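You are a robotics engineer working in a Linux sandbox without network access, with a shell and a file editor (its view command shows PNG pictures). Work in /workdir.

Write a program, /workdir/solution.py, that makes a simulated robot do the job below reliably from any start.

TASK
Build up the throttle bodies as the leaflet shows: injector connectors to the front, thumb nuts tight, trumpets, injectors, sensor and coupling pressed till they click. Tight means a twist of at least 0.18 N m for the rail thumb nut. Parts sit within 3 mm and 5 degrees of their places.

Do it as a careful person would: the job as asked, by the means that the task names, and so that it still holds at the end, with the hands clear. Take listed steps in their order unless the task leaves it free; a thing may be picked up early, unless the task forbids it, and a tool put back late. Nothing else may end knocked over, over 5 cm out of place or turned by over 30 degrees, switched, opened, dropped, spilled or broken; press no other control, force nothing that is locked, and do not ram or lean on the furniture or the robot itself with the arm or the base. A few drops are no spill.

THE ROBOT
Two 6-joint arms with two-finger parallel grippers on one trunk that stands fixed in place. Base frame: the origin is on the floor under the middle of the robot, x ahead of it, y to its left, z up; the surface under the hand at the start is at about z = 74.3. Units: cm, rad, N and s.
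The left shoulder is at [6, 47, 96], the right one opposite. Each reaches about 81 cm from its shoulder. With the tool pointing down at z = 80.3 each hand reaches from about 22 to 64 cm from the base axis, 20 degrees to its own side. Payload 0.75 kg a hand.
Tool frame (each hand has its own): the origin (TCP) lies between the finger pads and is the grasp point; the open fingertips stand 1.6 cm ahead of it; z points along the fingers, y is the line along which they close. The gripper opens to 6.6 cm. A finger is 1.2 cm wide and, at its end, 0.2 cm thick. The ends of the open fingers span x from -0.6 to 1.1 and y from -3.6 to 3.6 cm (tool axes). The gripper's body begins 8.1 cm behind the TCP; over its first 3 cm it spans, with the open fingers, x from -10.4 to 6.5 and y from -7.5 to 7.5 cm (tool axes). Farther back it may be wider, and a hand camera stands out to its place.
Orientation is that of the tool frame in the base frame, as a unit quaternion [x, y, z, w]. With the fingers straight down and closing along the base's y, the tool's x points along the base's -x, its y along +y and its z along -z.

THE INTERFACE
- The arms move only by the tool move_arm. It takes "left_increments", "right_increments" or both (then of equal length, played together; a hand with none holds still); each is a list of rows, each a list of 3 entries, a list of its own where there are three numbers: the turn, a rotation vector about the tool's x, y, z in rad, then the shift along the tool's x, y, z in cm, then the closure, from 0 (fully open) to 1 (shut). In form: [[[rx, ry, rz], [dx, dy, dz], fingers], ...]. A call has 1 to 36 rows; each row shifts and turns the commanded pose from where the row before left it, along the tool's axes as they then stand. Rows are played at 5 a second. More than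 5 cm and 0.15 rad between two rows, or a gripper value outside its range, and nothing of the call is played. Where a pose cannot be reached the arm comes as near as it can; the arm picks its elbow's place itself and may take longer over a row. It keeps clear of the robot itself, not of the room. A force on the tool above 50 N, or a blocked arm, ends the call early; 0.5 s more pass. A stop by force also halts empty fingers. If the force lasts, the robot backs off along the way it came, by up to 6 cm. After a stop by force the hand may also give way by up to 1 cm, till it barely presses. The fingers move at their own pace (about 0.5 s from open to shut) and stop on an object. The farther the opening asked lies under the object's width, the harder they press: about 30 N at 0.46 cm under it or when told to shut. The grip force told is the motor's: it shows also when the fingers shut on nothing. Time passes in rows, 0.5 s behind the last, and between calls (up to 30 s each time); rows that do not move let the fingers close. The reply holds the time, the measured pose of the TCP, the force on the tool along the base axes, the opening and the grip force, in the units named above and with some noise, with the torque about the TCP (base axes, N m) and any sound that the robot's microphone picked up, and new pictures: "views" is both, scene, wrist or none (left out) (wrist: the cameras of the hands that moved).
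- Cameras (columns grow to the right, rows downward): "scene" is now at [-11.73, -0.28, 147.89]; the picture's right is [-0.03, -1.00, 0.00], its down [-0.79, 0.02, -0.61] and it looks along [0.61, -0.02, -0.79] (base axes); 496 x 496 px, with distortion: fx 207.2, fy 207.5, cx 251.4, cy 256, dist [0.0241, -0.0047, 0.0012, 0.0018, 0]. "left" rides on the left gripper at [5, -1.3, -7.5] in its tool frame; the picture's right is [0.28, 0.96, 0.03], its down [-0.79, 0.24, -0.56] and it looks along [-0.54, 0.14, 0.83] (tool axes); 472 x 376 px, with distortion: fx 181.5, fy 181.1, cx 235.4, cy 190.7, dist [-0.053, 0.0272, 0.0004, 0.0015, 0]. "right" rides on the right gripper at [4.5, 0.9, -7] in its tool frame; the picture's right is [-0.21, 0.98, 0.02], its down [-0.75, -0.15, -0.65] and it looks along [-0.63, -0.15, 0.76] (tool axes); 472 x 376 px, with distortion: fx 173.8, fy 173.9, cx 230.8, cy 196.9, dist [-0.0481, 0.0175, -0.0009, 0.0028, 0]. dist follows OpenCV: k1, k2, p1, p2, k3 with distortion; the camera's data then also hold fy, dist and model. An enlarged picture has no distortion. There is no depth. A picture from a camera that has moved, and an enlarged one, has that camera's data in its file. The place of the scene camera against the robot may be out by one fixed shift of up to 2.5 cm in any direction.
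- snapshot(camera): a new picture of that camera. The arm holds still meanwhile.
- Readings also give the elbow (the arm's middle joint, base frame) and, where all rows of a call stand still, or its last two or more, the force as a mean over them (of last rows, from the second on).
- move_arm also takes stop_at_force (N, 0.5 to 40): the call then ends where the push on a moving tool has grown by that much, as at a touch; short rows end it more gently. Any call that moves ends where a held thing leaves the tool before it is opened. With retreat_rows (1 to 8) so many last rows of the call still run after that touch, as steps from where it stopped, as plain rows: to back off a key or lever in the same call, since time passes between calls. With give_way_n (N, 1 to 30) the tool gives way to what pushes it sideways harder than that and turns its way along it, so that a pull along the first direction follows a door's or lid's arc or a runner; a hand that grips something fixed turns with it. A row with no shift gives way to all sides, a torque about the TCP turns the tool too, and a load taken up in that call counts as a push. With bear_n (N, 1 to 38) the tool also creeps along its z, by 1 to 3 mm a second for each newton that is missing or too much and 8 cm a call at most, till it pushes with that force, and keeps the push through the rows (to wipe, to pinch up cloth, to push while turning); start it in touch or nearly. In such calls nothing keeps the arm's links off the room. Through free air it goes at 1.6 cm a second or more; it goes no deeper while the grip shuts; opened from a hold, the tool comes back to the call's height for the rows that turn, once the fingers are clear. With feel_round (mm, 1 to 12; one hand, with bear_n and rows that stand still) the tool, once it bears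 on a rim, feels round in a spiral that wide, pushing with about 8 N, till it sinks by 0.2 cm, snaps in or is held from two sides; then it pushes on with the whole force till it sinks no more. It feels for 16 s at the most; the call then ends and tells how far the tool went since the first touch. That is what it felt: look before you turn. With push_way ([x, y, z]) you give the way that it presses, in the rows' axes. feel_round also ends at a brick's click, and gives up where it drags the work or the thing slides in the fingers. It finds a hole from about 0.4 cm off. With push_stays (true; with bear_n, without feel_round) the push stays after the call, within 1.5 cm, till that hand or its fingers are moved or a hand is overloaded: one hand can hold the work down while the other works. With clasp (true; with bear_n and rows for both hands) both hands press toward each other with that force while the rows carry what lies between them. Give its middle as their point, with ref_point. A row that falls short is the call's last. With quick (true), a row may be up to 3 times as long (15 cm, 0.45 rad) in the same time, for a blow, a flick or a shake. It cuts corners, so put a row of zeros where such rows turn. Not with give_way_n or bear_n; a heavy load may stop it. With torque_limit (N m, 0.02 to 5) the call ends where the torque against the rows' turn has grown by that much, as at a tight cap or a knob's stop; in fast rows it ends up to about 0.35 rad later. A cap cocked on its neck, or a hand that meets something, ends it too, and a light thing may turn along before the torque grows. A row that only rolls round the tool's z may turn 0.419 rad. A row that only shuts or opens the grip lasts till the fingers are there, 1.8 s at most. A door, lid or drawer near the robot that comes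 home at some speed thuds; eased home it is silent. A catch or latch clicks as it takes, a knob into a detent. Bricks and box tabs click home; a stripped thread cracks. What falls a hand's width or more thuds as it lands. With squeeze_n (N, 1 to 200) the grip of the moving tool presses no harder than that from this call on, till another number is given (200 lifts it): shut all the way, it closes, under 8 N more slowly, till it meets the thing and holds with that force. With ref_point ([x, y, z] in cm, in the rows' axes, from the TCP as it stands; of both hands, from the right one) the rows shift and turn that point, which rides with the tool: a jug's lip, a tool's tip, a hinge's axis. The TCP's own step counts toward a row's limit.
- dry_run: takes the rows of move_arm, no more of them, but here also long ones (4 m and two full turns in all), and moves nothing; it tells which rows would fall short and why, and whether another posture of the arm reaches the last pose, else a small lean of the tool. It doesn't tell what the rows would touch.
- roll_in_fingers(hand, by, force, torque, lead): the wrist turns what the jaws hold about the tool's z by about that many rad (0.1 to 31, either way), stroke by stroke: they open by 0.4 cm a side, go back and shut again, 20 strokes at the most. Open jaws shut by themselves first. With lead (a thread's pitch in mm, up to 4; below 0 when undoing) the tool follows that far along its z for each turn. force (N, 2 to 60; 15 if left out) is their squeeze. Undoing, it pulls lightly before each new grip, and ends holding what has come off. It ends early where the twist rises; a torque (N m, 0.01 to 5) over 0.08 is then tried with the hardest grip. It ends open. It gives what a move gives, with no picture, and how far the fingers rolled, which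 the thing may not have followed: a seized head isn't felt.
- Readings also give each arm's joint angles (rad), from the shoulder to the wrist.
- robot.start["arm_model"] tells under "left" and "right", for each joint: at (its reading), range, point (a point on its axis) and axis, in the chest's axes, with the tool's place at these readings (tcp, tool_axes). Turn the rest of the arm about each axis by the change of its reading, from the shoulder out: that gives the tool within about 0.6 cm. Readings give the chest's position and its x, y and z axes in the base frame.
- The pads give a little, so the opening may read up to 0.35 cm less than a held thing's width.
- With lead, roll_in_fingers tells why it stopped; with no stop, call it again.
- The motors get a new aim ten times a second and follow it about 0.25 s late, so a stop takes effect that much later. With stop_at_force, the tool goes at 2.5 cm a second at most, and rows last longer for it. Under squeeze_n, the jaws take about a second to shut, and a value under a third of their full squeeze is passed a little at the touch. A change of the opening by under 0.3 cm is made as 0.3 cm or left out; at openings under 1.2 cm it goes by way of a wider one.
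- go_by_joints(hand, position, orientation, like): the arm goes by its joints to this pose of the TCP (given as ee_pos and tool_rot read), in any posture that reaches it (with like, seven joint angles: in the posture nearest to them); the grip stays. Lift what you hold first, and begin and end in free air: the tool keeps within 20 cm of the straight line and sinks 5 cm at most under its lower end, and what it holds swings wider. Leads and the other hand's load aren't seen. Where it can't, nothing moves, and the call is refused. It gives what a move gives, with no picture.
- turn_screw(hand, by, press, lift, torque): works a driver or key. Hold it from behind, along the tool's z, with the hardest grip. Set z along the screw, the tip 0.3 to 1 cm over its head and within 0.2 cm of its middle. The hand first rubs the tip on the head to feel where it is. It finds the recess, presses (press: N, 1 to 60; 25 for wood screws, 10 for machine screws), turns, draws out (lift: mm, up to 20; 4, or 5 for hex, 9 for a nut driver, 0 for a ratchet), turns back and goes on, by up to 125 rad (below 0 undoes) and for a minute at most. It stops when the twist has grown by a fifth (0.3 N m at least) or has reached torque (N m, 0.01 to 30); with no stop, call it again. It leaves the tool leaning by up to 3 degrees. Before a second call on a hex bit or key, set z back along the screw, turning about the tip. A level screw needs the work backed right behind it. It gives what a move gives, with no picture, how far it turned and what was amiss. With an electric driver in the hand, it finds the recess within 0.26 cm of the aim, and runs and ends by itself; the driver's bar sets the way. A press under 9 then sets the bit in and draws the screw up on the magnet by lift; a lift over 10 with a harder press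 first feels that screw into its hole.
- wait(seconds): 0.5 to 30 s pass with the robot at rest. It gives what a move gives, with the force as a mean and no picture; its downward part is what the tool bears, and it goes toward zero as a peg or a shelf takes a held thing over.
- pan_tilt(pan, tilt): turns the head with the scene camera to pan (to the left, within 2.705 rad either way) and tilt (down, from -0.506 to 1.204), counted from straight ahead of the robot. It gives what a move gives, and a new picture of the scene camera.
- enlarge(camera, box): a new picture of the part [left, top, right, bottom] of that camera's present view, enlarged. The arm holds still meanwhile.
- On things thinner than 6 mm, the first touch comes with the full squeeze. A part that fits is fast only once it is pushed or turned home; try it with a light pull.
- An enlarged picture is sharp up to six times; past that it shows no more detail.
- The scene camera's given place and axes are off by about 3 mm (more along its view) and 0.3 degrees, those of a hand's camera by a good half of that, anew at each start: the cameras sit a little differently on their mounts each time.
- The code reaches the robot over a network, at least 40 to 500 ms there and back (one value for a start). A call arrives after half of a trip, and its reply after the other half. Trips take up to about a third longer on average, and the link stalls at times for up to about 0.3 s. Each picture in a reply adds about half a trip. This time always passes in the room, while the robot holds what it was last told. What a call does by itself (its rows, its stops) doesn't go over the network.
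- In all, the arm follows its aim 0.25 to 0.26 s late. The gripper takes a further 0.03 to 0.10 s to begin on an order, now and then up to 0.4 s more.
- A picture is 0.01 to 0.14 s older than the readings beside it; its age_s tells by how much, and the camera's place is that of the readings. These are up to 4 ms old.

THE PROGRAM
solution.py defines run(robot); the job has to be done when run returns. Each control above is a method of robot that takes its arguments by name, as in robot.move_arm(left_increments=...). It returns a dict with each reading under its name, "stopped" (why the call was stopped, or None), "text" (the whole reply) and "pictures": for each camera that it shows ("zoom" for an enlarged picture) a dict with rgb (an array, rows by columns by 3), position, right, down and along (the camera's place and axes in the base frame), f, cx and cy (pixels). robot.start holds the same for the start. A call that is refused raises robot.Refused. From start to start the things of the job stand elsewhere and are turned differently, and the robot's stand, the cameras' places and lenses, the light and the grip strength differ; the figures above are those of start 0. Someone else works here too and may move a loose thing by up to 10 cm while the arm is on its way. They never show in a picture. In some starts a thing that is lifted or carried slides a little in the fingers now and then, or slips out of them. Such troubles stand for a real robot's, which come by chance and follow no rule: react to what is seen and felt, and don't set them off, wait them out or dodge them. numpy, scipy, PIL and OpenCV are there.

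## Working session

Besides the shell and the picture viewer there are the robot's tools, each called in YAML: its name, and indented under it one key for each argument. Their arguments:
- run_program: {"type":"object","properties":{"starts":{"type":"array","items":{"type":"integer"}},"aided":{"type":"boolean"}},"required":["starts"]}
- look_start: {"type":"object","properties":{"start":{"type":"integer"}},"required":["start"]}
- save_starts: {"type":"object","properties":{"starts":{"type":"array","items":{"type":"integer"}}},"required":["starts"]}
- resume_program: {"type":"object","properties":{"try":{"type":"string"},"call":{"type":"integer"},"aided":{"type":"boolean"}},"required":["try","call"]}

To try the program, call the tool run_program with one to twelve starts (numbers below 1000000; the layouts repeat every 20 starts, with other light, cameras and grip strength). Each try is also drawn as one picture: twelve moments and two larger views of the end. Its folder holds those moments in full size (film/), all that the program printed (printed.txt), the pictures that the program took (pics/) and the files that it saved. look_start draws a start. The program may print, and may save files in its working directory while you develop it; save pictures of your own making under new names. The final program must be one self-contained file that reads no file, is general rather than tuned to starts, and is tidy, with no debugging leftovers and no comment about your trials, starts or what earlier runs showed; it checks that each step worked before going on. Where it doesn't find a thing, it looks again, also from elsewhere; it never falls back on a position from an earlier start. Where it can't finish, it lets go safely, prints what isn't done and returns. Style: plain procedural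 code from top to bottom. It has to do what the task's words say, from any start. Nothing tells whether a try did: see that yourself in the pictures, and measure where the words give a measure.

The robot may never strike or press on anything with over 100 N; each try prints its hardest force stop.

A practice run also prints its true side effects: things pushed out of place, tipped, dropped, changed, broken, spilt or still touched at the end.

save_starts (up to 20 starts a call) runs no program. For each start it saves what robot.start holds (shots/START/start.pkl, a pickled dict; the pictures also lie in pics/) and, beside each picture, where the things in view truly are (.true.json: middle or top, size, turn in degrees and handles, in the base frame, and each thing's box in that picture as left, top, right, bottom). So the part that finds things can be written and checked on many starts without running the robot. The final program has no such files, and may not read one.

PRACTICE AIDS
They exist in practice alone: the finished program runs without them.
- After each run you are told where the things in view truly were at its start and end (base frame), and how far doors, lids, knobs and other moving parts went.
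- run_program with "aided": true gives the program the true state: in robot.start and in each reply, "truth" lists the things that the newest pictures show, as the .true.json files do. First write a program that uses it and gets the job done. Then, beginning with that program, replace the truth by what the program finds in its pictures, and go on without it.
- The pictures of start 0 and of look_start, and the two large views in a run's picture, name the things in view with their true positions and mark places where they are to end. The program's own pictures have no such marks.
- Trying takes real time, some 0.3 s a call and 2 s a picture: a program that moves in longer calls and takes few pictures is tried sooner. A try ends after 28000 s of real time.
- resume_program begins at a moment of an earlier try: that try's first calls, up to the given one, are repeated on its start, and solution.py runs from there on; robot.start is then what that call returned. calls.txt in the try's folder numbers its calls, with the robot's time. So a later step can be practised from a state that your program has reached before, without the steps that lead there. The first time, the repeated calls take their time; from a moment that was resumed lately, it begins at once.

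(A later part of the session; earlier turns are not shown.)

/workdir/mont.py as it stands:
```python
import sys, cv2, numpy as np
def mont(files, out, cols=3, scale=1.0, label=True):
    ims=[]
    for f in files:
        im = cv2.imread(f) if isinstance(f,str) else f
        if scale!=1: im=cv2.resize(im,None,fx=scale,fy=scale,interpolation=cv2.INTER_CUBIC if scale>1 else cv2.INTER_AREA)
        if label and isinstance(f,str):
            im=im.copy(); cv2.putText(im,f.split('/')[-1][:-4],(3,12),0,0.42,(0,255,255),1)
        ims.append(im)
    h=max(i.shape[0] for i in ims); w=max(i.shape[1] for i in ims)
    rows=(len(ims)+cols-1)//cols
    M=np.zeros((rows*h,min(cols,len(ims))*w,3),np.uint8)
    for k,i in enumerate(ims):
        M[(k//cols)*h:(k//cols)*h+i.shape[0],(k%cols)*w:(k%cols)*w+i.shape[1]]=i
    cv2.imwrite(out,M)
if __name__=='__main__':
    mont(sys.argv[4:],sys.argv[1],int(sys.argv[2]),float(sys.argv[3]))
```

```bash
cd /workdir; cat runs/003_start0/printed.txt
```

```text
/workdir/runs/003_start0 ['.link', 'solution.py', 'printed.txt', 'pics'] 2
start 0.0 [35.52, 22.05, 104.8] [ 0.46  0.57 -0.11] [-0.3, -0.4, 0.5] [0.702, 0.099, 0.0, 1.487, 0.0, 1.569, 0.7] None
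zero 0.8 [35.52, 22.06, 104.81] [ 0.57  0.57 -0.11] [0.6, -0.6, 0.1] [0.702, 0.099, 0.0, 1.487, 0.0, 1.569, 0.7] None
zero 1.6 [35.52, 22.06, 104.81] [ 0.57  0.57 -0.11] [1.1, 0.2, 0.6] [0.702, 0.099, 0.0, 1.487, 0.0, 1.569, 0.7] None
zero 2.4 [35.52, 22.06, 104.81] [ 0.57  0.57 -0.11] [-0.4, 0.3, 0.7] [0.702, 0.099, 0.0, 1.487, 0.0, 1.569, 0.7] None
t: 2.4
left_ee_pos: [35.52, 22.06, 104.81]
left_tool_rot: [0.001, 1.0, 0.005, -0.005]
left_contact_force: [-0.4, 0.3, 0.7]
left_mean force: [0.65, 0.0, 0.1]
left_torque: [-0.07, -0.03, -0.03]
left_finger_gap: 6.6
left_gripper_force: 0.1
left_joint angles: [0.702, 0.099, 0.0, 1.487, 0.0, 1.569, 0.7]
left_elbow: [12.79, 41.19, 125.29]
right_ee_pos: [34.3, -8.53, 96.82]
right_tool_rot: [0.0, 1.0, -0.008, -0.003]
right_contact_force: [0.9, 1.2, 0.2]
right_mean force: [0.94, 1.06, 0.93]
right_torque: [-0.05, 0.14, -0.01]
right_finger_gap: 6.6
right_gripper_force: 0.1
right_joint angles: [0.937, 0.447, 0.0, 1.248, -0.003, 1.463, 0.937]
right_elbow: [16.81, -32.19, 120.49]
left joints allow a turn about the tool's z of: [3.665, -2.269]
chest position: [0.02, 0.01, 95.99]
chest axes: [[1.0, 0.0, 0.0], [0.0, 1.0, 0.0], [0.0, 0.0, 1.0]]
head pan, tilt: [-0.031, 0.916]
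dict_keys(['stopped', 'text', 't', 'left_ee_pos', 'left_tool_rot', 'left_contact_force', 'left_mean force', 'left_torque', 'left_finger_gap', 'left_gripper_force', 'left_joint angles', 'left_elbow', 'right_ee_pos', 'right_tool_rot', 'right_contact_force', 'right_mean force', 'right_torque', 'right_finger_gap', 'right_gripper_force', 'right_joint angles', 'right_elbow', "left joints allow a turn about the tool's z of", 'chest position', 'chest axes', 'head pan, tilt', 'truth', 'pictures'])
[0, 0, -3] 3.2 [35.38, 22.14, 107.45] [ 0.69  0.69 -0.11] [-4.3, 2.7, -4.5] [0.702, 0.099, 0.0, 1.398, 0.0, 1.662, 0.7] None
[0, 0, 0] 4.0 [35.39, 22.17, 107.56] [ 0.69  0.69 -0.11] [-4.9, 3.9, -4.7] [0.702, 0.099, 0.0, 1.396, 0.0, 1.665, 0.7] None
[0, 0, 0] 4.9 [35.39, 22.17, 107.56] [ 0.69  0.69 -0.11] [-4.3, 3.6, -5.1] [0.702, 0.099, 0.0, 1.396, 0.0, 1.665, 0.7] None
[0, 0, 3] 5.7 [35.55, 21.98, 105.17] [ 0.34  0.46 -0.23] [3.6, -2.7, 3.6] [0.703, 0.099, 0.0, 1.475, 0.0, 1.578, 0.7] None
[0, 0, 0] 6.5 [35.52, 21.99, 105.06] [ 0.46  0.46 -0.23] [3.6, -2.3, 4.1] [0.703, 0.099, 0.0, 1.478, 0.0, 1.574, 0.7] None
[0, 0, 0] 7.3 [35.52, 21.99, 105.06] [ 0.46  0.46 -0.23] [3.5, -2.6, 3.4] [0.703, 0.099, 0.0, 1.478, 0.0, 1.574, 0.7] None
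[3, 0, 0] 8.1 [32.82, 21.97, 104.34] [ 1.26  1.26 -0.23] [5.9, -5.5, 3.2] [0.75, 0.045, 0.0, 1.573, -0.002, 1.555, 0.747] None
[0, 0, 0] 8.9 [32.74, 22.0, 104.31] [ 1.26  1.15 -0.23] [6.6, -5.5, 2.9] [0.752, 0.044, 0.0, 1.576, -0.002, 1.553, 0.749] None
[-3, 0, 0] 9.7 [35.12, 22.23, 105.01] [0.34 0.34 0.  ] [-6.1, 4.2, -3.8] [0.705, 0.084, 0.0, 1.501, -0.002, 1.566, 0.705] None
[0, 3, 0] 10.6 [35.55, 24.95, 104.32] [1.15 1.26 0.  ] [7.4, -4.4, 2.7] [0.642, 0.052, 0.0, 1.564, -0.002, 1.555, 0.641] None
[0, -3, 0] 11.4 [35.3, 22.55, 104.99] [ 0.34  0.34 -0.23] [-5.9, 3.7, -4.5] [0.696, 0.08, 0.0, 1.504, -0.002, 1.564, 0.693] None
[0.1, 0, 0] 12.2 [35.29, 22.37, 105.01] [ 0.34  0.34 -0.23] [-5.3, 4.6, -4.0] [0.7, 0.084, 0.0, 1.501, -0.002, 1.566, 0.696] None
[0.1, 0, 0] 13.0 [35.23, 22.26, 105.0] [ 0.34  0.34 -0.23] [-2.4, 2.6, -2.2] [0.703, 0.084, 0.0, 1.501, -0.002, 1.566, 0.7] None
[0.1, 0, 0] 13.8 [35.2, 22.23, 105.0] [ 0.34  0.34 -0.23] [-1.3, 1.4, -0.8] [0.705, 0.084, 0.0, 1.501, -0.002, 1.566, 0.702] None
[0.1, 0, 0] 14.6 [35.15, 22.17, 104.99] [ 0.34  0.34 -0.23] [-1.7, 1.2, 0.3] [0.705, 0.084, 0.0, 1.501, -0.002, 1.566, 0.702] None
[0.1, 0, 0] 15.4 [35.08, 22.11, 105.01] [ 0.34  0.34 -0.23] [0.6, -0.4, 1.3] [0.709, 0.084, 0.0, 1.501, -0.002, 1.566, 0.705] None
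[0.1, 0, 0] 16.3 [35.04, 22.05, 104.98] [ 0.34  0.34 -0.23] [2.9, -2.5, 4.0] [0.71, 0.084, 0.0, 1.501, -0.002, 1.566, 0.707] None
[0.1, 0, 0] 17.1 [34.93, 22.04, 104.92] [ 0.46  0.34 -0.23] [3.5, -2.4, 3.1] [0.712, 0.084, 0.0, 1.503, -0.002, 1.566, 0.709] None
[0.1, 0, 0] 17.9 [34.86, 21.99, 104.89] [ 0.46  0.46 -0.23] [3.5, -2.9, 3.1] [0.716, 0.084, 0.0, 1.504, -0.002, 1.566, 0.71] None
[0.1, 0, 0] 18.7 [34.73, 22.0, 104.73] [ 0.69  0.69 -0.23] [4.1, -4.7, 2.9] [0.717, 0.084, 0.0, 1.51, -0.002, 1.566, 0.712] None
[0.1, 0, 0] 19.5 [34.69, 22.03, 104.65] [ 0.8   0.8  -0.23] [4.9, -3.4, 2.1] [0.717, 0.084, 0.0, 1.511, -0.002, 1.566, 0.714] None
[-0.1, 0, 0] 20.3 [34.69, 22.03, 104.65] [ 0.8   0.8  -0.23] [3.0, -2.3, 0.9] [0.717, 0.084, 0.0, 1.513, -0.002, 1.566, 0.714] None
[-0.1, 0, 0] 21.1 [34.69, 22.03, 104.65] [ 0.8   0.8  -0.23] [1.9, -2.3, 1.0] [0.717, 0.084, 0.0, 1.513, -0.002, 1.566, 0.714] None
[-0.1, 0, 0] 22.0 [34.69, 22.03, 104.64] [ 0.8   0.8  -0.23] [-1.3, 0.0, -1.9] [0.717, 0.084, 0.0, 1.513, -0.002, 1.566, 0.714] None
[-0.1, 0, 0] 22.8 [34.73, 22.11, 104.64] [ 0.8   0.8  -0.11] [-1.5, 1.3, -2.2] [0.716, 0.084, 0.0, 1.513, -0.002, 1.566, 0.714] None
[-0.1, 0, 0] 23.6 [34.73, 22.11, 104.64] [ 0.8   0.8  -0.11] [-1.4, 1.1, -1.3] [0.716, 0.084, 0.0, 1.513, -0.002, 1.566, 0.714] None
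[-0.1, 0, 0] 24.4 [34.77, 22.16, 104.64] [0.8 0.8 0. ] [-4.0, 3.4, -4.0] [0.714, 0.084, 0.0, 1.513, -0.002, 1.566, 0.712] None
[-0.1, 0, 0] 25.2 [34.95, 22.15, 104.81] [0.69 0.57 0.  ] [-5.1, 3.7, -4.1] [0.71, 0.084, 0.0, 1.506, -0.002, 1.566, 0.709] None
[-0.1, 0, 0] 26.0 [34.98, 22.17, 104.88] [0.69 0.46 0.  ] [-5.5, 3.4, -3.8] [0.709, 0.084, 0.0, 1.506, -0.002, 1.566, 0.707] None
[-0.1, 0, 0] 26.9 [35.17, 22.11, 104.96] [0.34 0.34 0.  ] [-6.6, 4.7, -4.8] [0.707, 0.087, 0.0, 1.499, -0.002, 1.566, 0.705] None
[-0.1, 0, 0] 27.7 [35.21, 22.14, 104.95] [0.34 0.34 0.  ] [-6.0, 4.9, -4.2] [0.705, 0.087, 0.0, 1.499, -0.002, 1.566, 0.705] None
[0, 0.1, 0] 28.5 [35.26, 22.18, 105.03] [0.34 0.34 0.  ] [-6.0, 5.9, -4.3] [0.705, 0.087, 0.0, 1.496, -0.002, 1.567, 0.703] None
[0, 0.1, 0] 29.3 [35.36, 22.27, 105.01] [0.34 0.34 0.  ] [-4.3, 3.5, -2.1] [0.7, 0.087, 0.0, 1.496, -0.002, 1.567, 0.7] None
[0, 0.1, 0] 30.1 [35.4, 22.32, 105.01] [0.34 0.34 0.  ] [-2.6, 1.1, -1.5] [0.7, 0.087, 0.0, 1.496, -0.002, 1.567, 0.698] None
[0, 0.1, 0] 30.9 [35.42, 22.39, 105.02] [0.46 0.34 0.  ] [-4.2, 2.7, -2.7] [0.698, 0.087, 0.0, 1.496, -0.002, 1.567, 0.696] None
[0, 0.1, 0] 31.7 [35.46, 22.44, 105.02] [0.46 0.34 0.  ] [-0.1, 0.4, -0.4] [0.696, 0.087, 0.0, 1.496, -0.002, 1.569, 0.695] None
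[0, 0.1, 0] 32.5 [35.53, 22.51, 105.0] [0.46 0.34 0.  ] [0.2, -1.1, 2.4] [0.693, 0.087, 0.0, 1.496, -0.002, 1.569, 0.693] None
[0, 0.1, 0] 33.4 [35.56, 22.64, 104.9] [0.57 0.46 0.  ] [4.1, -3.6, 3.1] [0.691, 0.087, 0.0, 1.499, -0.002, 1.569, 0.689] None
[0, 0.1, 0] 34.2 [35.58, 22.68, 104.89] [0.57 0.46 0.  ] [3.0, -2.7, 2.3] [0.689, 0.087, 0.0, 1.499, -0.002, 1.569, 0.688] None
[0, 0.1, 0] 35.0 [35.63, 22.79, 104.86] [0.57 0.57 0.  ] [3.9, -5.0, 1.6] [0.686, 0.089, 0.0, 1.501, -0.002, 1.569, 0.684] None
[0, 0.1, 0] 35.8 [35.57, 22.92, 104.7] [0.8 0.8 0. ] [4.6, -4.5, 2.7] [0.684, 0.089, 0.0, 1.506, -0.002, 1.569, 0.682] None
[0, -0.1, 0] 36.6 [35.57, 22.92, 104.69] [0.8 0.8 0. ] [3.6, -2.8, 3.0] [0.684, 0.089, 0.0, 1.506, -0.002, 1.567, 0.684] None
[0, -0.1, 0] 37.4 [35.57, 22.91, 104.69] [0.8 0.8 0. ] [5.2, -3.2, 2.1] [0.684, 0.087, 0.0, 1.506, -0.002, 1.567, 0.684] None
[0, -0.1, 0] 38.3 [35.54, 22.82, 104.69] [ 0.8   0.8  -0.11] [1.1, -0.2, 0.4] [0.686, 0.087, 0.0, 1.506, -0.002, 1.567, 0.684] None
[0, -0.1, 0] 39.1 [35.46, 22.75, 104.7] [ 0.8   0.8  -0.23] [-0.9, 1.2, -2.1] [0.689, 0.087, 0.0, 1.506, -0.002, 1.567, 0.686] None
[0, -0.1, 0] 39.9 [35.4, 22.66, 104.7] [ 0.8   0.8  -0.23] [-2.2, 2.0, -0.9] [0.693, 0.087, 0.0, 1.506, -0.002, 1.567, 0.688] None
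[0, -0.1, 0] 40.7 [35.36, 22.61, 104.7] [ 0.8   0.8  -0.23] [-2.6, 3.0, -3.1] [0.695, 0.087, 0.0, 1.506, -0.002, 1.567, 0.689] None
[0, -0.1, 0] 41.5 [35.38, 22.5, 104.82] [ 0.57  0.57 -0.23] [-4.2, 4.8, -2.9] [0.696, 0.087, 0.0, 1.501, -0.002, 1.567, 0.691] None
[0, -0.1, 0] 42.3 [35.34, 22.45, 104.83] [ 0.57  0.57 -0.23] [-4.2, 3.7, -3.1] [0.698, 0.087, 0.0, 1.501, -0.002, 1.567, 0.693] None
[0, -0.1, 0] 43.2 [35.43, 22.37, 104.98] [ 0.46  0.34 -0.23] [-4.5, 5.6, -4.7] [0.698, 0.087, 0.0, 1.497, -0.002, 1.567, 0.695] None
[0, -0.1, 0] 44.0 [35.39, 22.21, 104.95] [ 0.46  0.34 -0.23] [-5.6, 5.3, -4.5] [0.702, 0.091, 0.0, 1.494, -0.002, 1.567, 0.698] None
[0, 0, 0.1] 44.8 [35.4, 22.2, 104.91] [ 0.46  0.34 -0.23] [-3.9, 4.5, -2.3] [0.702, 0.093, 0.0, 1.494, -0.002, 1.567, 0.698] None
[0, 0, 0.1] 45.6 [35.37, 22.16, 104.93] [ 0.46  0.34 -0.23] [-1.7, 2.1, 0.4] [0.703, 0.093, 0.0, 1.494, -0.002, 1.567, 0.7] None
[0, 0, 0.1] 46.4 [35.42, 22.12, 104.93] [ 0.34  0.34 -0.23] [-0.4, 0.8, 1.3] [0.703, 0.093, 0.0, 1.494, -0.002, 1.564, 0.7] None
[0, 0, 0.1] 47.2 [35.46, 22.07, 104.9] [ 0.23  0.11 -0.23] [0.1, 0.0, 2.5] [0.703, 0.093, 0.0, 1.494, -0.002, 1.56, 0.7] None
[0, 0, 0.1] 48.0 [35.49, 22.05, 104.81] [ 0.23  0.11 -0.23] [1.8, -0.7, 2.4] [0.703, 0.093, 0.0, 1.497, -0.002, 1.555, 0.7] None
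[0, 0, 0.1] 48.9 [35.49, 22.05, 104.8] [ 0.23  0.11 -0.23] [1.4, -0.9, 4.0] [0.703, 0.093, 0.0, 1.497, -0.002, 1.555, 0.7] None
[0, 0, 0.1] 49.8 [35.5, 22.05, 104.59] [ 0.23  0.   -0.23] [1.7, -1.4, 3.5] [0.703, 0.093, 0.0, 1.504, -0.002, 1.548, 0.7] None
[0, 0, 0.1] 50.6 [35.47, 22.06, 104.52] [ 0.23  0.   -0.23] [1.7, -0.5, 3.3] [0.703, 0.093, 0.0, 1.506, -0.002, 1.546, 0.7] None
[0, 0, 0.1] 51.4 [35.46, 22.07, 104.45] [ 0.23  0.11 -0.23] [1.6, -1.2, 3.8] [0.703, 0.093, 0.0, 1.51, -0.002, 1.545, 0.7] None
[0, 0, 0.1] 52.2 [35.46, 22.08, 104.34] [ 0.23  0.11 -0.23] [1.4, -1.3, 2.9] [0.703, 0.093, 0.0, 1.513, -0.002, 1.541, 0.7] None
[0, 0, -0.1] 53.0 [35.46, 22.08, 104.33] [ 0.23  0.11 -0.23] [0.9, 0.1, 1.4] [0.703, 0.093, 0.0, 1.513, -0.002, 1.541, 0.7] None
[0, 0, -0.1] 53.8 [35.46, 22.08, 104.33] [ 0.23  0.11 -0.23] [-0.9, 0.6, -0.4] [0.703, 0.093, 0.0, 1.513, -0.002, 1.541, 0.7] None
[0, 0, -0.1] 54.6 [35.43, 22.11, 104.33] [ 0.34  0.23 -0.23] [-2.6, 2.3, -1.1] [0.703, 0.093, 0.0, 1.513, -0.002, 1.543, 0.7] None
[0, 0, -0.1] 55.5 [35.36, 22.15, 104.32] [ 0.46  0.34 -0.23] [-3.6, 3.5, -3.1] [0.703, 0.093, 0.0, 1.513, -0.002, 1.546, 0.7] None
[0, 0, -0.1] 56.3 [35.32, 22.18, 104.35] [ 0.46  0.46 -0.23] [-4.2, 5.0, -3.8] [0.703, 0.093, 0.0, 1.511, -0.002, 1.55, 0.7] None
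[0, 0, -0.1] 57.1 [35.38, 22.15, 104.51] [ 0.46  0.46 -0.23] [-5.3, 5.6, -3.9] [0.703, 0.093, 0.0, 1.506, -0.002, 1.553, 0.7] None
[0, 0, -0.1] 57.9 [35.37, 22.16, 104.53] [ 0.46  0.46 -0.23] [-5.4, 4.4, -5.0] [0.703, 0.093, 0.0, 1.506, -0.002, 1.555, 0.7] None
[0, 0, -0.1] 58.7 [35.37, 22.17, 104.63] [ 0.46  0.46 -0.23] [-5.6, 5.0, -3.2] [0.703, 0.093, 0.0, 1.503, -0.002, 1.557, 0.7] None
[0, 0, -0.1] 59.5 [35.34, 22.19, 104.66] [ 0.46  0.46 -0.23] [-5.0, 4.0, -4.0] [0.703, 0.093, 0.0, 1.503, -0.002, 1.56, 0.7] None
[0, 0, -0.1] 60.4 [35.35, 22.15, 104.84] [ 0.46  0.46 -0.23] [-5.5, 4.7, -4.3] [0.703, 0.093, 0.0, 1.496, -0.002, 1.566, 0.7] None
wait 63.0 [35.35, 22.15, 104.84] [ 0.46  0.46 -0.23] [-6.4, 4.3, -3.5] [0.703, 0.093, 0.0, 1.496, -0.002, 1.566, 0.7] None
t: 63.0
left_ee_pos: [35.35, 22.15, 104.84]
left_tool_rot: [0.002, 1.0, 0.004, -0.004]
left_contact_force: [-6.4, 4.3, -3.5]
left_mean force: [-5.59, 4.9, -4.09]
left_torque: [-0.14, -0.11, -0.01]
left_finger_gap: 6.6
left_gripper_force: 0.0
left_joint angles: [0.703, 0.093, 0.0, 1.496, -0.002, 1.566, 0.7]
left_elbow: [12.61, 41.42, 125.32]
right_ee_pos: [34.3, -8.53, 96.82]
right_tool_rot: [0.0, 1.0, -0.008, -0.003]
right_contact_force: [0.2, 1.1, 1.1]
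right_mean force: [0.91, 0.85, 0.8]
right_torque: [-0.01, 0.11, 0.02]
right_finger_gap: 6.6
right_gripper_force: 0.1
right_joint angles: [0.939, 0.447, 0.0, 1.248, -0.003, 1.463, 0.937]
right_elbow: [16.81, -32.19, 120.49]
chest position: [0.02, 0.01, 95.99]
chest axes: [[1.0, 0.0, 0.0], [0.0, 1.0, 0.0], [0.0, 0.0, 1.0]]
head pan, tilt: [-0.031, 0.916]
{'stopped': None, 'text': 'left hand would fall short: row 1 (row 1: the arm is stretched; short by 22.7 cm and 0.0 rad; no clear posture reaches the last pose from here)', 'left hand would fall short': 'row 1 (row 1: the arm is stretched; short by 22.7 cm and 0.0 rad; no clear posture reaches the last pose from here)', 'truth': [{'name': 'trumpet seal ring', 'centre': [40.7, 5.3, 74.6], 'corners': [[38.8, 6.6, 74.3], [39.2, 3.4, 74.9], [42.4, 3.7, 74.3], [42.4, 6.9, 74.3]], 'top_z': 74.9}, {'name': 'trumpet seal ring', 'centre': [24.9, -37.9, 74.6], 'corners': [[22.9, -36.6, 74.3], [23.5, -39.7, 74.3], [27.0, -38.8, 74.9], [26.1, -35.8, 74.3]], 'top_z': 74.9}, {'name': 'trumpet seal ring', 'centre': [32.3, -4.1, 74.6], 'corners': [[30.1, -4.8, 74.3], [33.5, -6.1, 74.9], [34.5, -3.1, 74.3], [31.5, -1.9, 74.9]], 'top_z': 74.9}, {'name': 'fuel rail', 'centre': [56.9, 43.4, 75.9], 'size': [25.4, 2.0, 3.2], 'yaw': 64.0, 'tilt': 0, 'foot_top_z': [74.3, 77.4]}, {'name': 'short intake trumpet', 'centre': [62.2, -26.8, 76.3], 'size': [5.6, 5.6, 4.0], 'yaw': -129.0, 'tilt': 0, 'foot_top_z': [74.3, 78.2]}, {'name': 'green injector', 'centre': [63.2, 29.1, 77.5], 'size': [1.6, 2.7, 5.4], 'yaw': -96.0, 'tilt': 0, 'foot_top_z': [74.9, 80.2]}, {'name': 'long intake trumpet', 'centre': [63.3, -36.7, 77.3], 'size': [5.6, 5.6, 6.1], 'yaw': 50.0, 'tilt': 0, 'foot_top_z': [74.3, 80.4]}, {'name': 'green injector', 'centre': [62.7, 24.4, 77.5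], 'size': [1.6, 2.7, 5.4], 'yaw': -96.0, 'tilt': 0, 'foot_top_z': [74.9, 80.2]}, {'name': 'short intake trumpet', 'centre': [51.6, -32.9, 76.3], 'size': [5.6, 5.6, 4.0], 'yaw': 64.0, 'tilt': 0, 'foot_top_z': [74.3, 78.2]}, {'name': 'green injector', 'centre': [62.2, 19.7, 77.5], 'size': [1.6, 2.7, 5.4], 'yaw': -96.0, 'tilt': 0, 'foot_top_z': [74.9, 80.2]}, {'name': 'air pressure sensor', 'centre': [64.2, 33.8, 76.9], 'size': [2.2, 2.2, 4.2], 'yaw': -96.0, 'tilt': 0, 'foot_top_z': [74.9, 79.0]}, {'name': 'fuel coupling', 'centre': [42.2, 16.5, 76.0], 'size': [1.8, 1.8, 3.4], 'yaw': 89.0, 'tilt': 0, 'foot_top_z': [74.3, 77.6]}, {'name': 'rail thumb nut', 'centre': [54.9, 24.4, 75.0], 'size': [2.6, 2.6, 1.5], 'yaw': 119.0, 'tilt': 0, 'foot_top_z': [74.3, 75.8]}, {'name': 'rail thumb nut', 'centre': [45.1, 25.2, 75.0], 'size': [2.6, 2.6, 1.5], 'yaw': 102.0, 'tilt': 0, 'foot_top_z': [74.3, 75.8]}, {'name': 'throttle body bank', 'centre': [53.4, -1.1, 79.4], 'size': [29.7, 11.9, 10.3], 'yaw': -125.0, 'tilt': 0, 'foot_top_z': [74.3, 84.6]}], 'pictures': {}}
t: 66.1
left_ee_pos: [35.26, 69.86, 104.97]
left_tool_rot: [0.001, 1.0, -0.002, -0.003]
left_contact_force: [-6.2, -5.0, -4.3]
left_torque: [0.14, -0.12, 0.0]
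left_finger_gap: 6.6
left_gripper_force: 0.1
left_joint angles: [-0.663, 0.045, 0.0, 1.55, 0.002, 1.555, -0.665]
left_elbow: [11.8, 51.51, 125.7]
right_ee_pos: [34.03, -61.95, 102.95]
right_tool_rot: [0.0, 1.0, 0.006, -0.002]
right_contact_force: [-5.4, 3.5, -3.4]
right_torque: [0.01, -0.18, 0.0]
right_finger_gap: 6.6
right_gripper_force: 0.0
right_joint angles: [-0.496, -0.126, 0.0, 1.815, 0.009, 1.461, -0.496]
right_elbow: [7.89, -48.0, 126.49]
left joints allow a turn about the tool's z of: [2.269, -3.665]
right joints allow a turn about the tool's z of: [3.491, -2.443]
chest position: [0.02, 0.01, 95.99]
chest axes: [[1.0, 0.0, 0.0], [0.0, 1.0, 0.0], [0.0, 0.0, 1.0]]
head pan, tilt: [-0.031, 0.916]
dict_keys(['stopped', 'text', '6.22 times; it has an f, cx and cy of its own', 'truth', 'pictures'])
dict_keys(['stopped', 'text', 'taken', 'truth', 'pictures']) taken
{'position': array([ 30.32,  68.77, 112.53]), 'right': array([-0.2788,  0.9598, -0.0302]), 'down': array([0.7952, 0.2484, 0.5532]), 'along': array([ 0.5384,  0.1303, -0.8325]), 'f': 181.5, 'cx': 235.4, 'cy': 190.7, 'fy': 181.1, 'dist': array([-0.053 ,  0.0272,  0.0004,  0.0015,  0.    ]), 'model': 'radial', 'age_s': 0.044}
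0.97 times; it has an f, cx and cy of its own
{'position': array([ 30.32,  68.77, 112.53]), 'right': array([-0.2788,  0.9598, -0.0302]), 'down': array([0.7952, 0.2484, 0.5532]), 'along': array([ 0.5384,  0.1303, -0.8325]), 'f': 176.7, 'cx': 236.6, 'cy': 190.9, 'age_s': 0.037} (376, 472, 3)
2.30 times; it has an f, cx and cy of its own
{'position': array([ 30.32,  68.77, 112.53]), 'right': array([-0.2788,  0.9598, -0.0302]), 'down': array([0.7952, 0.2484, 0.5532]), 'along': array([ 0.5384,  0.1303, -0.8325]), 'f': 417.6, 'cx': 321.0, 'cy': 284.9, 'age_s': 0.03} (376, 472, 3)
```

```bash
cd /workdir; cat > t2.py <<'EOF'
import json,pickle,cv2,numpy as np
def things(s):
    th={}
    for c in ('scene','left','right'):
        for t in json.load(open(f'shots/{s}/pics/000_{c}.true.json'))['things']:
            th[(t['name'],tuple(t['centre']))]=t
    by={}
    for (n,c),t in th.items(): by.setdefault(n,[]).append(t)
    return by
if __name__=='__main__':
  L=np.array([6,47]);R=np.array([6,-47])
  def d(p): return f"{np.linalg.norm(p[:2]-L):.0f}/{np.linalg.norm(p[:2]-R):.0f}"
  for s in range(20):
    by=things(s); b=by['throttle body bank'][0]; k=b['size'][0]/30; a=np.radians(b['yaw']); c=np.array(b['centre'][:2])
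    u=np.array([np.cos(a),np.sin(a)]); v=np.array([-np.sin(a),np.cos(a)])
    P=lambda x,y:c+k*(x*u+y*v)
    g=lambda n:','.join(d(np.array(t['centre'])) for t in by[n])
    print(s,'sen',g('air pressure sensor'),'>',d(P(-11.5,3)),'inj',g('green injector'),'>',d(P(-7,-3)),d(P(0,-3)),d(P(7,-3)),'rail',g('fuel rail'),'nut',g('rail thumb nut'),'>',d(P(-11.5,-3)),d(P(11.5,-3)),'cp',g('fuel coupling'),'body',d(P(-7,2)),d(P(0,2)),d(P(7,2)))
EOF
python3 t2.py; python3 mont.py tmp/a.png 2 1.5 runs/003_start0/pics/*_zoom.png; ls runs/003_start0/pics/
```

```text
0 sen 60/100 > 69/78 inj 60/95,61/91,62/87 > 64/72 65/65 66/59 rail 51/104 nut 54/87,45/82 > 63/77 68/54 cp 47/73 body 69/73 69/66 71/60
1 sen 59/108 > 58/84 inj 58/104,59/99,59/96 > 56/77 60/72 65/66 rail 51/98 nut 46/84,44/97 > 53/80 68/63 cp 44/75 body 60/80 64/75 68/70
2 sen 55/98 > 58/74 inj 55/94,57/90,58/86 > 57/67 62/61 67/56 rail 49/103 nut 37/73,31/90 > 54/70 71/53 cp 41/69 body 60/70 65/65 70/60
3 sen 57/104 > 57/77 inj 57/100,57/96,58/92 > 55/70 61/66 66/61 rail 50/96 nut 42/88,35/87 > 52/74 69/58 cp 38/71 body 59/74 64/69 69/65
4 sen 53/95 > 58/64 inj 55/90,56/87,59/83 > 63/58 70/58 77/59 rail 68/93 nut 38/75,35/81 > 59/58 81/60 cp 51/61 body 63/63 69/63 76/64
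5 sen 53/94 > 68/71 inj 53/90,55/86,57/83 > 63/66 65/59 67/53 rail 28/83 nut 47/86,39/79 > 63/70 68/49 cp 45/66 body 68/67 69/60 71/54
6 sen 63/82 > 73/59 inj 64/78,66/75,69/71 > 73/52 78/48 83/44 rail 59/73 nut 56/70,47/76 > 70/55 87/42 cp 58/50 body 76/55 81/51 86/48
7 sen 57/87 > 77/67 inj 59/83,61/80,64/76 > 71/62 71/56 72/49 rail 43/67 nut 50/69,50/78 > 71/67 73/45 cp 59/71 body 76/63 76/56 77/49
8 sen 54/94 > 64/70 inj 55/90,57/86,59/83 > 63/64 68/59 73/54 rail 36/93 nut 44/64,44/78 > 60/67 76/51 cp 51/71 body 66/67 71/62 76/58
9 sen 63/98 > 63/68 inj 64/94 > 67/62 74/63 80/64 rail 53/87 nut 43/81,53/76 > 63/62 85/64 cp 50/66 body 67/67 74/67 80/68
10 sen 57/97 > 61/73 inj 57/93,58/89,60/85 > 61/66 66/62 72/58 rail 52/89 nut 46/83,42/92 > 57/69 75/56 cp 45/69 body 63/70 69/66 74/62
11 sen 56/94 > 65/71 inj 57/90,59/87,61/83 > 64/64 69/59 74/55 rail 45/71 nut 53/85,48/88 > 61/67 77/53 cp 50/73 body 67/67 72/63 77/59
12 sen 56/93 > 72/74 inj 58/89,60/86,62/82 > 68/68 70/62 72/56 rail 49/101 nut 56/82,47/87 > 67/73 74/52 cp 56/76 body 72/70 74/64 77/58
13 sen 60/88 > 68/65 inj 61/84,62/80,64/76 > 67/58 71/53 76/48 rail 82/70 nut 48/71,49/86 > 64/62 79/45 cp 53/55 body 70/61 75/56 79/52
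14 sen 61/94 > 73/73 inj 62/90,64/87,66/83 > 71/66 75/61 79/56 rail 52/88 nut 45/71,41/77 > 68/70 82/53 cp 56/63 body 75/69 79/64 83/60
15 sen 47/101 > 52/75 inj 48/97,49/93,51/90 > 53/68 59/65 66/63 rail 64/80 nut 43/85,28/91 > 49/70 70/61 cp 34/78 body 55/72 61/69 67/67
16 sen 59/107 > 57/80 inj 59/103,60/99,61/96 > 59/73 65/71 72/69 rail 51/67 nut 55/87,45/90 > 55/75 76/69 cp 57/93 body 61/77 67/75 73/74
17 sen 54/97 > 70/76 inj 55/92,57/89,59/85 > 66/70 68/63 71/57 rail 49/90 nut 38/76,49/80 > 65/74 73/53 cp 50/66 body 70/71 72/65 75/59
18 sen 51/93 > 60/69 inj 53/89,55/85,58/82 > 63/61 70/59 77/58 rail 29/88 nut 43/68,51/72 > 58/63 81/58 cp 39/84 body 64/66 71/64 78/63
19 sen 51/97 > 62/74 inj 52/92,54/88,56/85 > 59/68 62/61 66/55 rail 39/101 nut 44/79,50/83 > 57/72 69/51 cp 41/73 body 63/70 66/64 70/57
000_left.json
000_left.png
000_right.json
000_right.png
000_scene.json
000_scene.png
088_left.json
088_left.png
088_right.json
088_right.png
088_scene.json
088_scene.png
089_zoom.json
089_zoom.png
090_zoom.json
090_zoom.png
091_zoom.json
091_zoom.png
092_zoom.json
092_zoom.png
093_left.json
093_left.png
094_zoom.json
094_zoom.png
095_zoom.json
095_zoom.png
```

save_starts:
  starts: [20,21,26,46,1006]

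```text
shots/20: start.pkl, pics/000_scene.true.json, pics/000_right.true.json, pics/000_left.true.json
shots/21: start.pkl, pics/000_scene.true.json, pics/000_right.true.json, pics/000_left.true.json
shots/26: start.pkl, pics/000_scene.true.json, pics/000_right.true.json, pics/000_left.true.json
shots/46: start.pkl, pics/000_scene.true.json, pics/000_right.true.json, pics/000_left.true.json
shots/1006: start.pkl, pics/000_scene.true.json, pics/000_right.true.json, pics/000_left.true.json
```

```bash
cd /workdir; cat > t3.py <<'EOF'
from t2 import *
from scipy.spatial.transform import Rotation as Rot
for s in (0,20,1,21,6,26,46,1006):
    by=things(s); print(s,[(n[:8],by[n][0]['centre'],by[n][0].get('yaw'),by[n][0].get('tilt'),by[n][0]['size'][0]) for n in ('throttle body bank','fuel coupling','fuel rail')])
for s in list(range(22))+[26,46,1006]:
    d=pickle.load(open(f'shots/{s}/start.pkl','rb'))
    o=[]
    for h in ('left','right'):
        R=Rot.from_quat(d[h+'_tool_rot']).as_matrix(); p=d['pictures'][h]
        o.append(f"{np.round(R.T@(p['position']-d[h+'_ee_pos']),1)} {np.round(R.T@p['along'],2)} {np.round(R.T@p['right'],2)[0]} f{p['f']:.0f}")
    print(s,*o)
EOF
python3 t3.py; python3 mont.py tmp/a.png 2 1.6 runs/003_start0/pics/{089,090}_zoom.png
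```

```text
0 [('throttle', [53.4, -1.1, 79.4], -125.0, 0, 29.7), ('fuel cou', [42.2, 16.5, 76.0], 89.0, 0, 1.8), ('fuel rai', [56.9, 43.4, 75.9], 64.0, 0, 25.4)]
20 [('throttle', [53.4, -1.1, 79.4], -125.0, 0, 29.7), ('fuel cou', [42.2, 16.5, 76.0], 89.0, 0, 1.8), ('fuel rai', [56.9, 43.4, 75.9], 64.0, 0, 25.4)]
1 [('throttle', [54.5, 8.1, 78.3], -90.0, 0, 28.9), ('fuel cou', [40.5, 19.6, 75.0], 81.0, 0, 1.7), ('fuel rai', [56.4, 37.5, 74.9], -105.0, 0, 24.7)]
21 [('throttle', [54.5, 8.1, 78.3], -90.0, 0, 28.9), ('fuel cou', [40.5, 19.6, 75.0], 81.0, 0, 1.7), ('fuel rai', [56.4, 37.5, 74.9], -105.0, 0, 24.7)]
6 [('throttle', [48.2, -20.5, 79.8], -96.0, 0, 27.8), ('fuel cou', [32.2, -4.7, 75.8], -91.0, 90, 1.7), ('fuel rai', [52.5, 9.9, 76.5], -83.0, 0, 23.7)]
26 [('throttle', [48.2, -20.5, 79.8], -96.0, 0, 27.8), ('fuel cou', [32.2, -4.7, 75.8], -91.0, 90, 1.7), ('fuel rai', [52.5, 9.9, 76.5], -83.0, 0, 23.7)]
46 [('throttle', [48.2, -20.5, 79.8], -96.0, 0, 27.8), ('fuel cou', [32.2, -4.7, 75.8], -91.0, 90, 1.7), ('fuel rai', [52.5, 9.9, 76.5], -83.0, 0, 23.7)]
1006 [('throttle', [48.2, -20.5, 79.8], -96.0, 0, 27.8), ('fuel cou', [32.2, -4.7, 75.8], -91.0, 90, 1.7), ('fuel rai', [52.5, 9.9, 76.5], -83.0, 0, 23.7)]
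0 [ 5.  -1.3 -7.5] [-0.54  0.14  0.83] 0.28 f182 [ 4.5  1.1 -7. ] [-0.63 -0.15  0.76] -0.21 f174
1 [ 5.2 -2.  -7.5] [-0.57  0.16  0.81] 0.23 f184 [ 5.4  1.9 -7.5] [-0.56 -0.17  0.81] -0.33 f155
2 [ 5.  -1.3 -7.1] [-0.53  0.08  0.84] 0.16 f194 [ 4.3  1.3 -6.9] [-0.62 -0.1   0.78] -0.24 f189
3 [ 5.3 -1.4 -7.2] [-0.57  0.18  0.8 ] 0.34 f177 [ 5.1  0.9 -6.9] [-0.6  -0.11  0.79] -0.26 f185
4 [ 5.5 -1.4 -7.5] [-0.58  0.1   0.81] 0.23 f203 [ 5.3  1.1 -7.1] [-0.57 -0.17  0.8 ] -0.24 f184
5 [ 4.5 -1.6 -6.9] [-0.54  0.18  0.82] 0.23 f177 [ 4.5  1.9 -7.2] [-0.53 -0.2   0.83] -0.31 f194
6 [ 5.1 -1.  -7.1] [-0.59  0.09  0.8 ] 0.21 f164 [ 4.6  0.9 -7. ] [-0.6  -0.22  0.77] -0.32 f192
7 [ 5.2 -1.1 -7. ] [-0.63  0.09  0.77] 0.2 f187 [ 5.   1.  -7.3] [-0.6  -0.14  0.79] -0.19 f202
8 [ 5.7 -1.2 -7.5] [-0.5   0.19  0.84] 0.23 f183 [ 5.3  1.  -7.5] [-0.61 -0.1   0.78] -0.19 f221
9 [ 5.3 -1.  -7.3] [-0.55  0.12  0.82] 0.18 f168 [ 4.9  1.9 -7.1] [-0.58 -0.19  0.8 ] -0.19 f191
10 [ 4.7 -1.4 -7.2] [-0.57  0.09  0.82] 0.22 f222 [ 4.8  1.6 -7.1] [-0.55 -0.21  0.81] -0.22 f173
11 [ 5.3 -1.  -7.2] [-0.6   0.11  0.79] 0.27 f166 [ 5.   2.  -7.1] [-0.62 -0.2   0.75] -0.23 f193
12 [ 5.1 -1.8 -7.5] [-0.61  0.13  0.78] 0.16 f167 [ 4.9  1.5 -6.9] [-0.6  -0.19  0.78] -0.22 f186
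13 [ 5.3 -1.  -7.5] [-0.58  0.12  0.81] 0.19 f176 [ 5.4  1.7 -7.3] [-0.52 -0.09  0.85] -0.25 f158
14 [ 4.6 -1.6 -7.1] [-0.6   0.15  0.79] 0.28 f170 [ 5.1  1.3 -7. ] [-0.54 -0.11  0.83] -0.16 f191
15 [ 5.4 -1.8 -7.3] [-0.55  0.08  0.83] 0.16 f234 [ 5.1  1.7 -7. ] [-0.56 -0.13  0.82] -0.2 f203
16 [ 4.7 -1.1 -7.1] [-0.59  0.16  0.79] 0.22 f184 [ 4.8  1.9 -7.1] [-0.56 -0.21  0.8 ] -0.34 f183
17 [ 4.9 -0.8 -7.5] [-0.53  0.2   0.83] 0.26 f184 [ 5.1  1.9 -7. ] [-0.56 -0.17  0.81] -0.21 f194
18 [ 5.2 -1.2 -7.4] [-0.61  0.13  0.78] 0.3 f178 [ 4.9  1.1 -7.5] [-0.53 -0.09  0.84] -0.18 f186
19 [ 5.  -1.6 -7. ] [-0.55  0.12  0.83] 0.28 f163 [ 5.1  1.7 -7.5] [-0.55 -0.21  0.81] -0.31 f209
20 [ 4.6 -1.5 -7.2] [-0.6   0.17  0.78] 0.26 f167 [ 4.7  1.5 -7.1] [-0.54 -0.2   0.82] -0.27 f187
21 [ 5.4 -1.4 -7.3] [-0.57  0.19  0.8 ] 0.26 f179 [ 4.6  1.7 -7. ] [-0.54 -0.11  0.83] -0.18 f185
26 [ 4.6 -1.4 -7.5] [-0.61  0.11  0.79] 0.3 f208 [ 4.6  1.  -7.2] [-0.54 -0.18  0.82] -0.34 f173
46 [ 4.8 -1.  -6.9] [-0.54  0.19  0.82] 0.28 f155 [ 4.8  1.2 -7.1] [-0.57 -0.11  0.81] -0.18 f186
1006 [ 5.  -1.2 -7.5] [-0.6   0.23  0.76] 0.27 f154 [ 4.4  1.6 -7.1] [-0.51 -0.2   0.84] -0.27 f194
```

View /workdir/tmp/a.png

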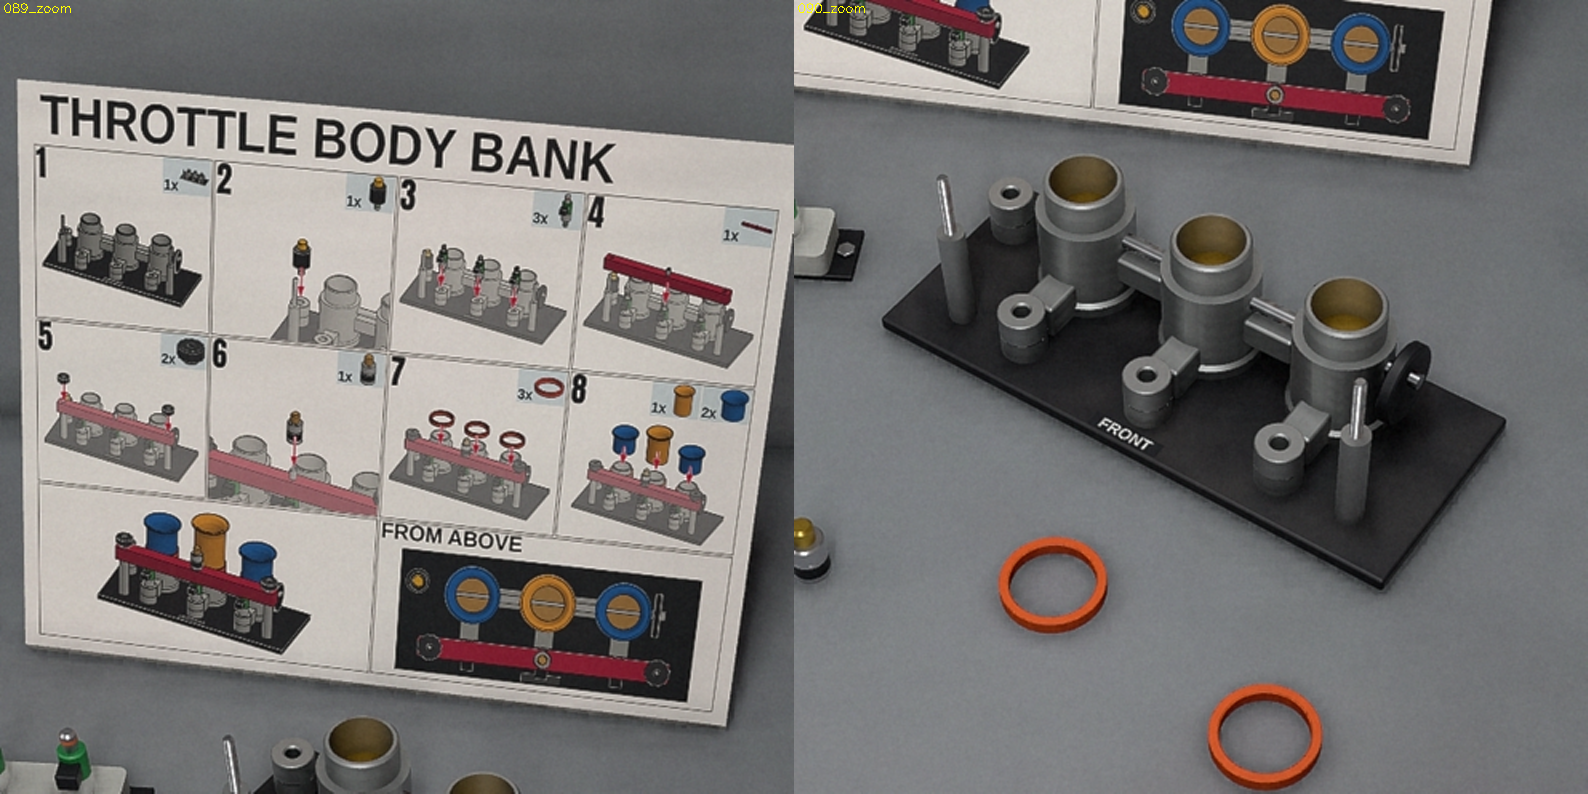

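```bash
cd /workdir; cat > dev.py <<'EOF'
import numpy as np, pickle
from scipy.spatial.transform import Rotation as Rot
SH={'left':np.array([6,47,96.]),'right':np.array([6,-47,96.])}
def rv(v): return Rot.from_rotvec(v).as_matrix()
def vr(R): return Rot.from_matrix(R).as_rotvec()
def tool(az,tilt,roll=0):
    return rv([0,0,np.radians(az)])@rv([0,-np.radians(tilt),0])@np.diag([-1.,1,-1])@rv([0,0,np.radians(roll)])
def radial(h,p): return np.degrees(np.arctan2(p[1]-SH[h][1],p[0]-SH[h][0]))
class D:
    def __init__(s,robot):
        s.r=robot; s.last=robot.start; s.log=[]; s.cmd={}; s.g={}; s.mount={}; s.cam={}
        for h in SH:
            s.cmd[h]=s.pose(h); s.g[h]=0 if s.last[h+'_gripper_force']<2 else 1
        for c in ('left','right','scene'):
            p=robot.start['pictures'].get(c) or robot.snapshot(camera=c)['pictures'][c]
            s.cam[c]=p
            if c!='scene':
                t,R=s.pose(c); s.mount[c]=(R.T@(p['position']-t),R.T@np.c_[p['right'],p['down'],p['along']])
        s.log.append(dict(kind='start',r=robot.start))
    def pose(s,h): return np.array(s.last[h+'_ee_pos']),Rot.from_quat(s.last[h+'_tool_rot']).as_matrix()
    def rows(s,h,p,R,g,step=3.,rs=0.12):
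        p0,R0=s.cmd[h]; w=vr(R0.T@R); n=int(max(1,np.ceil(np.linalg.norm(p-p0)/step),np.ceil(np.linalg.norm(w)/rs)))
        out=[[list(w/n),list((R0@rv(w*i/n)).T@(p-p0)/n),g] for i in range(n)]
        s.cmd[h]=(np.array(p,float),R); return out
    def play(s,h,rows,tag='',**kw):
        for i in range(0,len(rows),36):
            s.last=s.r.move_arm(**{h+'_increments':rows[i:i+36]},**kw)
            if s.last['stopped']: break
        s.log.append(dict(kind='move',h=h,cmd=s.cmd[h],r=s.last,tag=tag,kw=kw))
        if s.last['stopped']:
            print('STOP',tag,s.last['stopped']); s.cmd[h]=s.pose(h)
        return s.last
    def go(s,h,p,R=None,g=None,step=3.,hold=1,tag='',**kw):
        if g is not None: s.g[h]=g
        if R is None: R=s.cmd[h][1]
        return s.play(h,s.rows(h,np.array(p,float),R,s.g[h],step)+[[[0,0,0],[0,0,0],s.g[h]]]*hold,tag,**kw)
    def grip(s,h,g,n=3,**kw):
        s.g[h]=g; return s.play(h,[[[0,0,0],[0,0,0],g]]*n,'grip',**kw)
    def campose(s,c):
        if c=='scene':
            p=s.cam[c]; return p['position'],np.c_[p['right'],p['down'],p['along']]
        t,R=s.pose(c); return t+R@s.mount[c][0],R@s.mount[c][1]
    def zoom(s,c,target=None,rad=None,z=1,tag=''):
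        p=s.cam[c]; H,W=p['rgb'].shape[:2]
        if target is None: u,v=W/2,H/2
        else:
            t,R=s.campose(c); q=R.T@(np.array(target)-t); u=p['cx']+p['f']*q[0]/q[2]; v=p['cy']+p['f']*q[1]/q[2]
            if rad: z=np.clip(H/2/(p['f']*rad/q[2]),1,6)
        w,hh=W/z/2,H/z/2; u=np.clip(u,w,W-w); v=np.clip(v,hh,H-hh)
        r=s.r.enlarge(camera=c,box=[float(u-w),float(v-hh),float(u+w),float(v+hh)])
        s.log.append(dict(kind='pic',c=c,pic=r['pictures']['zoom'],r=s.last,truth=r.get('truth'),tag=tag,cmd=s.cmd.get(c)))
        return r
    def snap(s,c,tag=''):
        r=s.r.snapshot(camera=c)
        s.log.append(dict(kind='pic',c=c,pic=r['pictures'][c],r=s.last,truth=r.get('truth'),tag=tag,cmd=s.cmd.get(c)))
        return r
    def look(s,h,target,dist,az,tilt,roll=0,off=12):
        R=tool(az,tilt,roll); d=R@np.array([-np.sin(np.radians(off)),0,np.cos(np.radians(off))])
        p=np.array(target)-dist*d-R@s.mount[h][0]
        return p,R
    def reach(s,h,p,R): return np.linalg.norm(p-20*R[:,2]-SH[h])
    def save(s): pickle.dump(s.log,open('log.pkl','wb'))
def find(truth,name): return [t for t in truth if t['name']==name]
EOF
cat > solution.py <<'EOF'
import sys; sys.path.insert(0,'/workdir')
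from dev import *
def run(robot):
    d=D(robot); T=robot.start['truth']
    try:
        d.go('left',[30,55,100],tool(0,20)); d.go('right',[30,-62,100],tool(0,20))
        T=d.snap('scene')['truth']
        b=np.array(find(T,'throttle body bank')[0]['centre'])
        d.zoom('scene',b,z=6,tag='bank')
        for n in ('green injector','fuel rail','fuel coupling','rail thumb nut','long intake trumpet','trumpet seal ring'):
            d.zoom('scene',find(T,n)[0]['centre'],z=6,tag=n)
        for h,names in (('left',['air pressure sensor','green injector','fuel coupling','rail thumb nut']),('right',['long intake trumpet','short intake trumpet','trumpet seal ring'])):
            for n in names:
                c=np.array(find(T,n)[0]['centre'])
                for tilt,daz in ((55,-25),(55,25),(15,0)):
                    p,R=d.look(h,c,21,radial(h,c)+daz,tilt)
                    p[2]=max(p[2],b[2]+5)
                    d.go(h,p+[0,0,5],R); d.go(h,p,R); d.zoom(h,c,rad=5,tag=n);d.go(h,p+[0,0,5],R)
            d.go(h,[35,np.sign(SH[h][1])*30,100])
            rng=np.random.default_rng(1)
            k=0
            while k<30:
                p,R=d.look(h,b+np.r_[rng.uniform(-4,4,2),0],rng.uniform(22,38),radial(h,b)+rng.uniform(-50,50),rng.uniform(0,55),rng.uniform(-30,30),off=rng.uniform(12,25))
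                if d.reach(h,p,R)>59 or p[2]<b[2]+10: continue
                k+=1
                d.go(h,p,R); d.zoom(h,b,rad=15,tag='bank')
            d.go(h,[30,np.sign(SH[h][1])*55,100],tool(0,20))
    finally: d.save()
EOF
```

```text
(no output)
```

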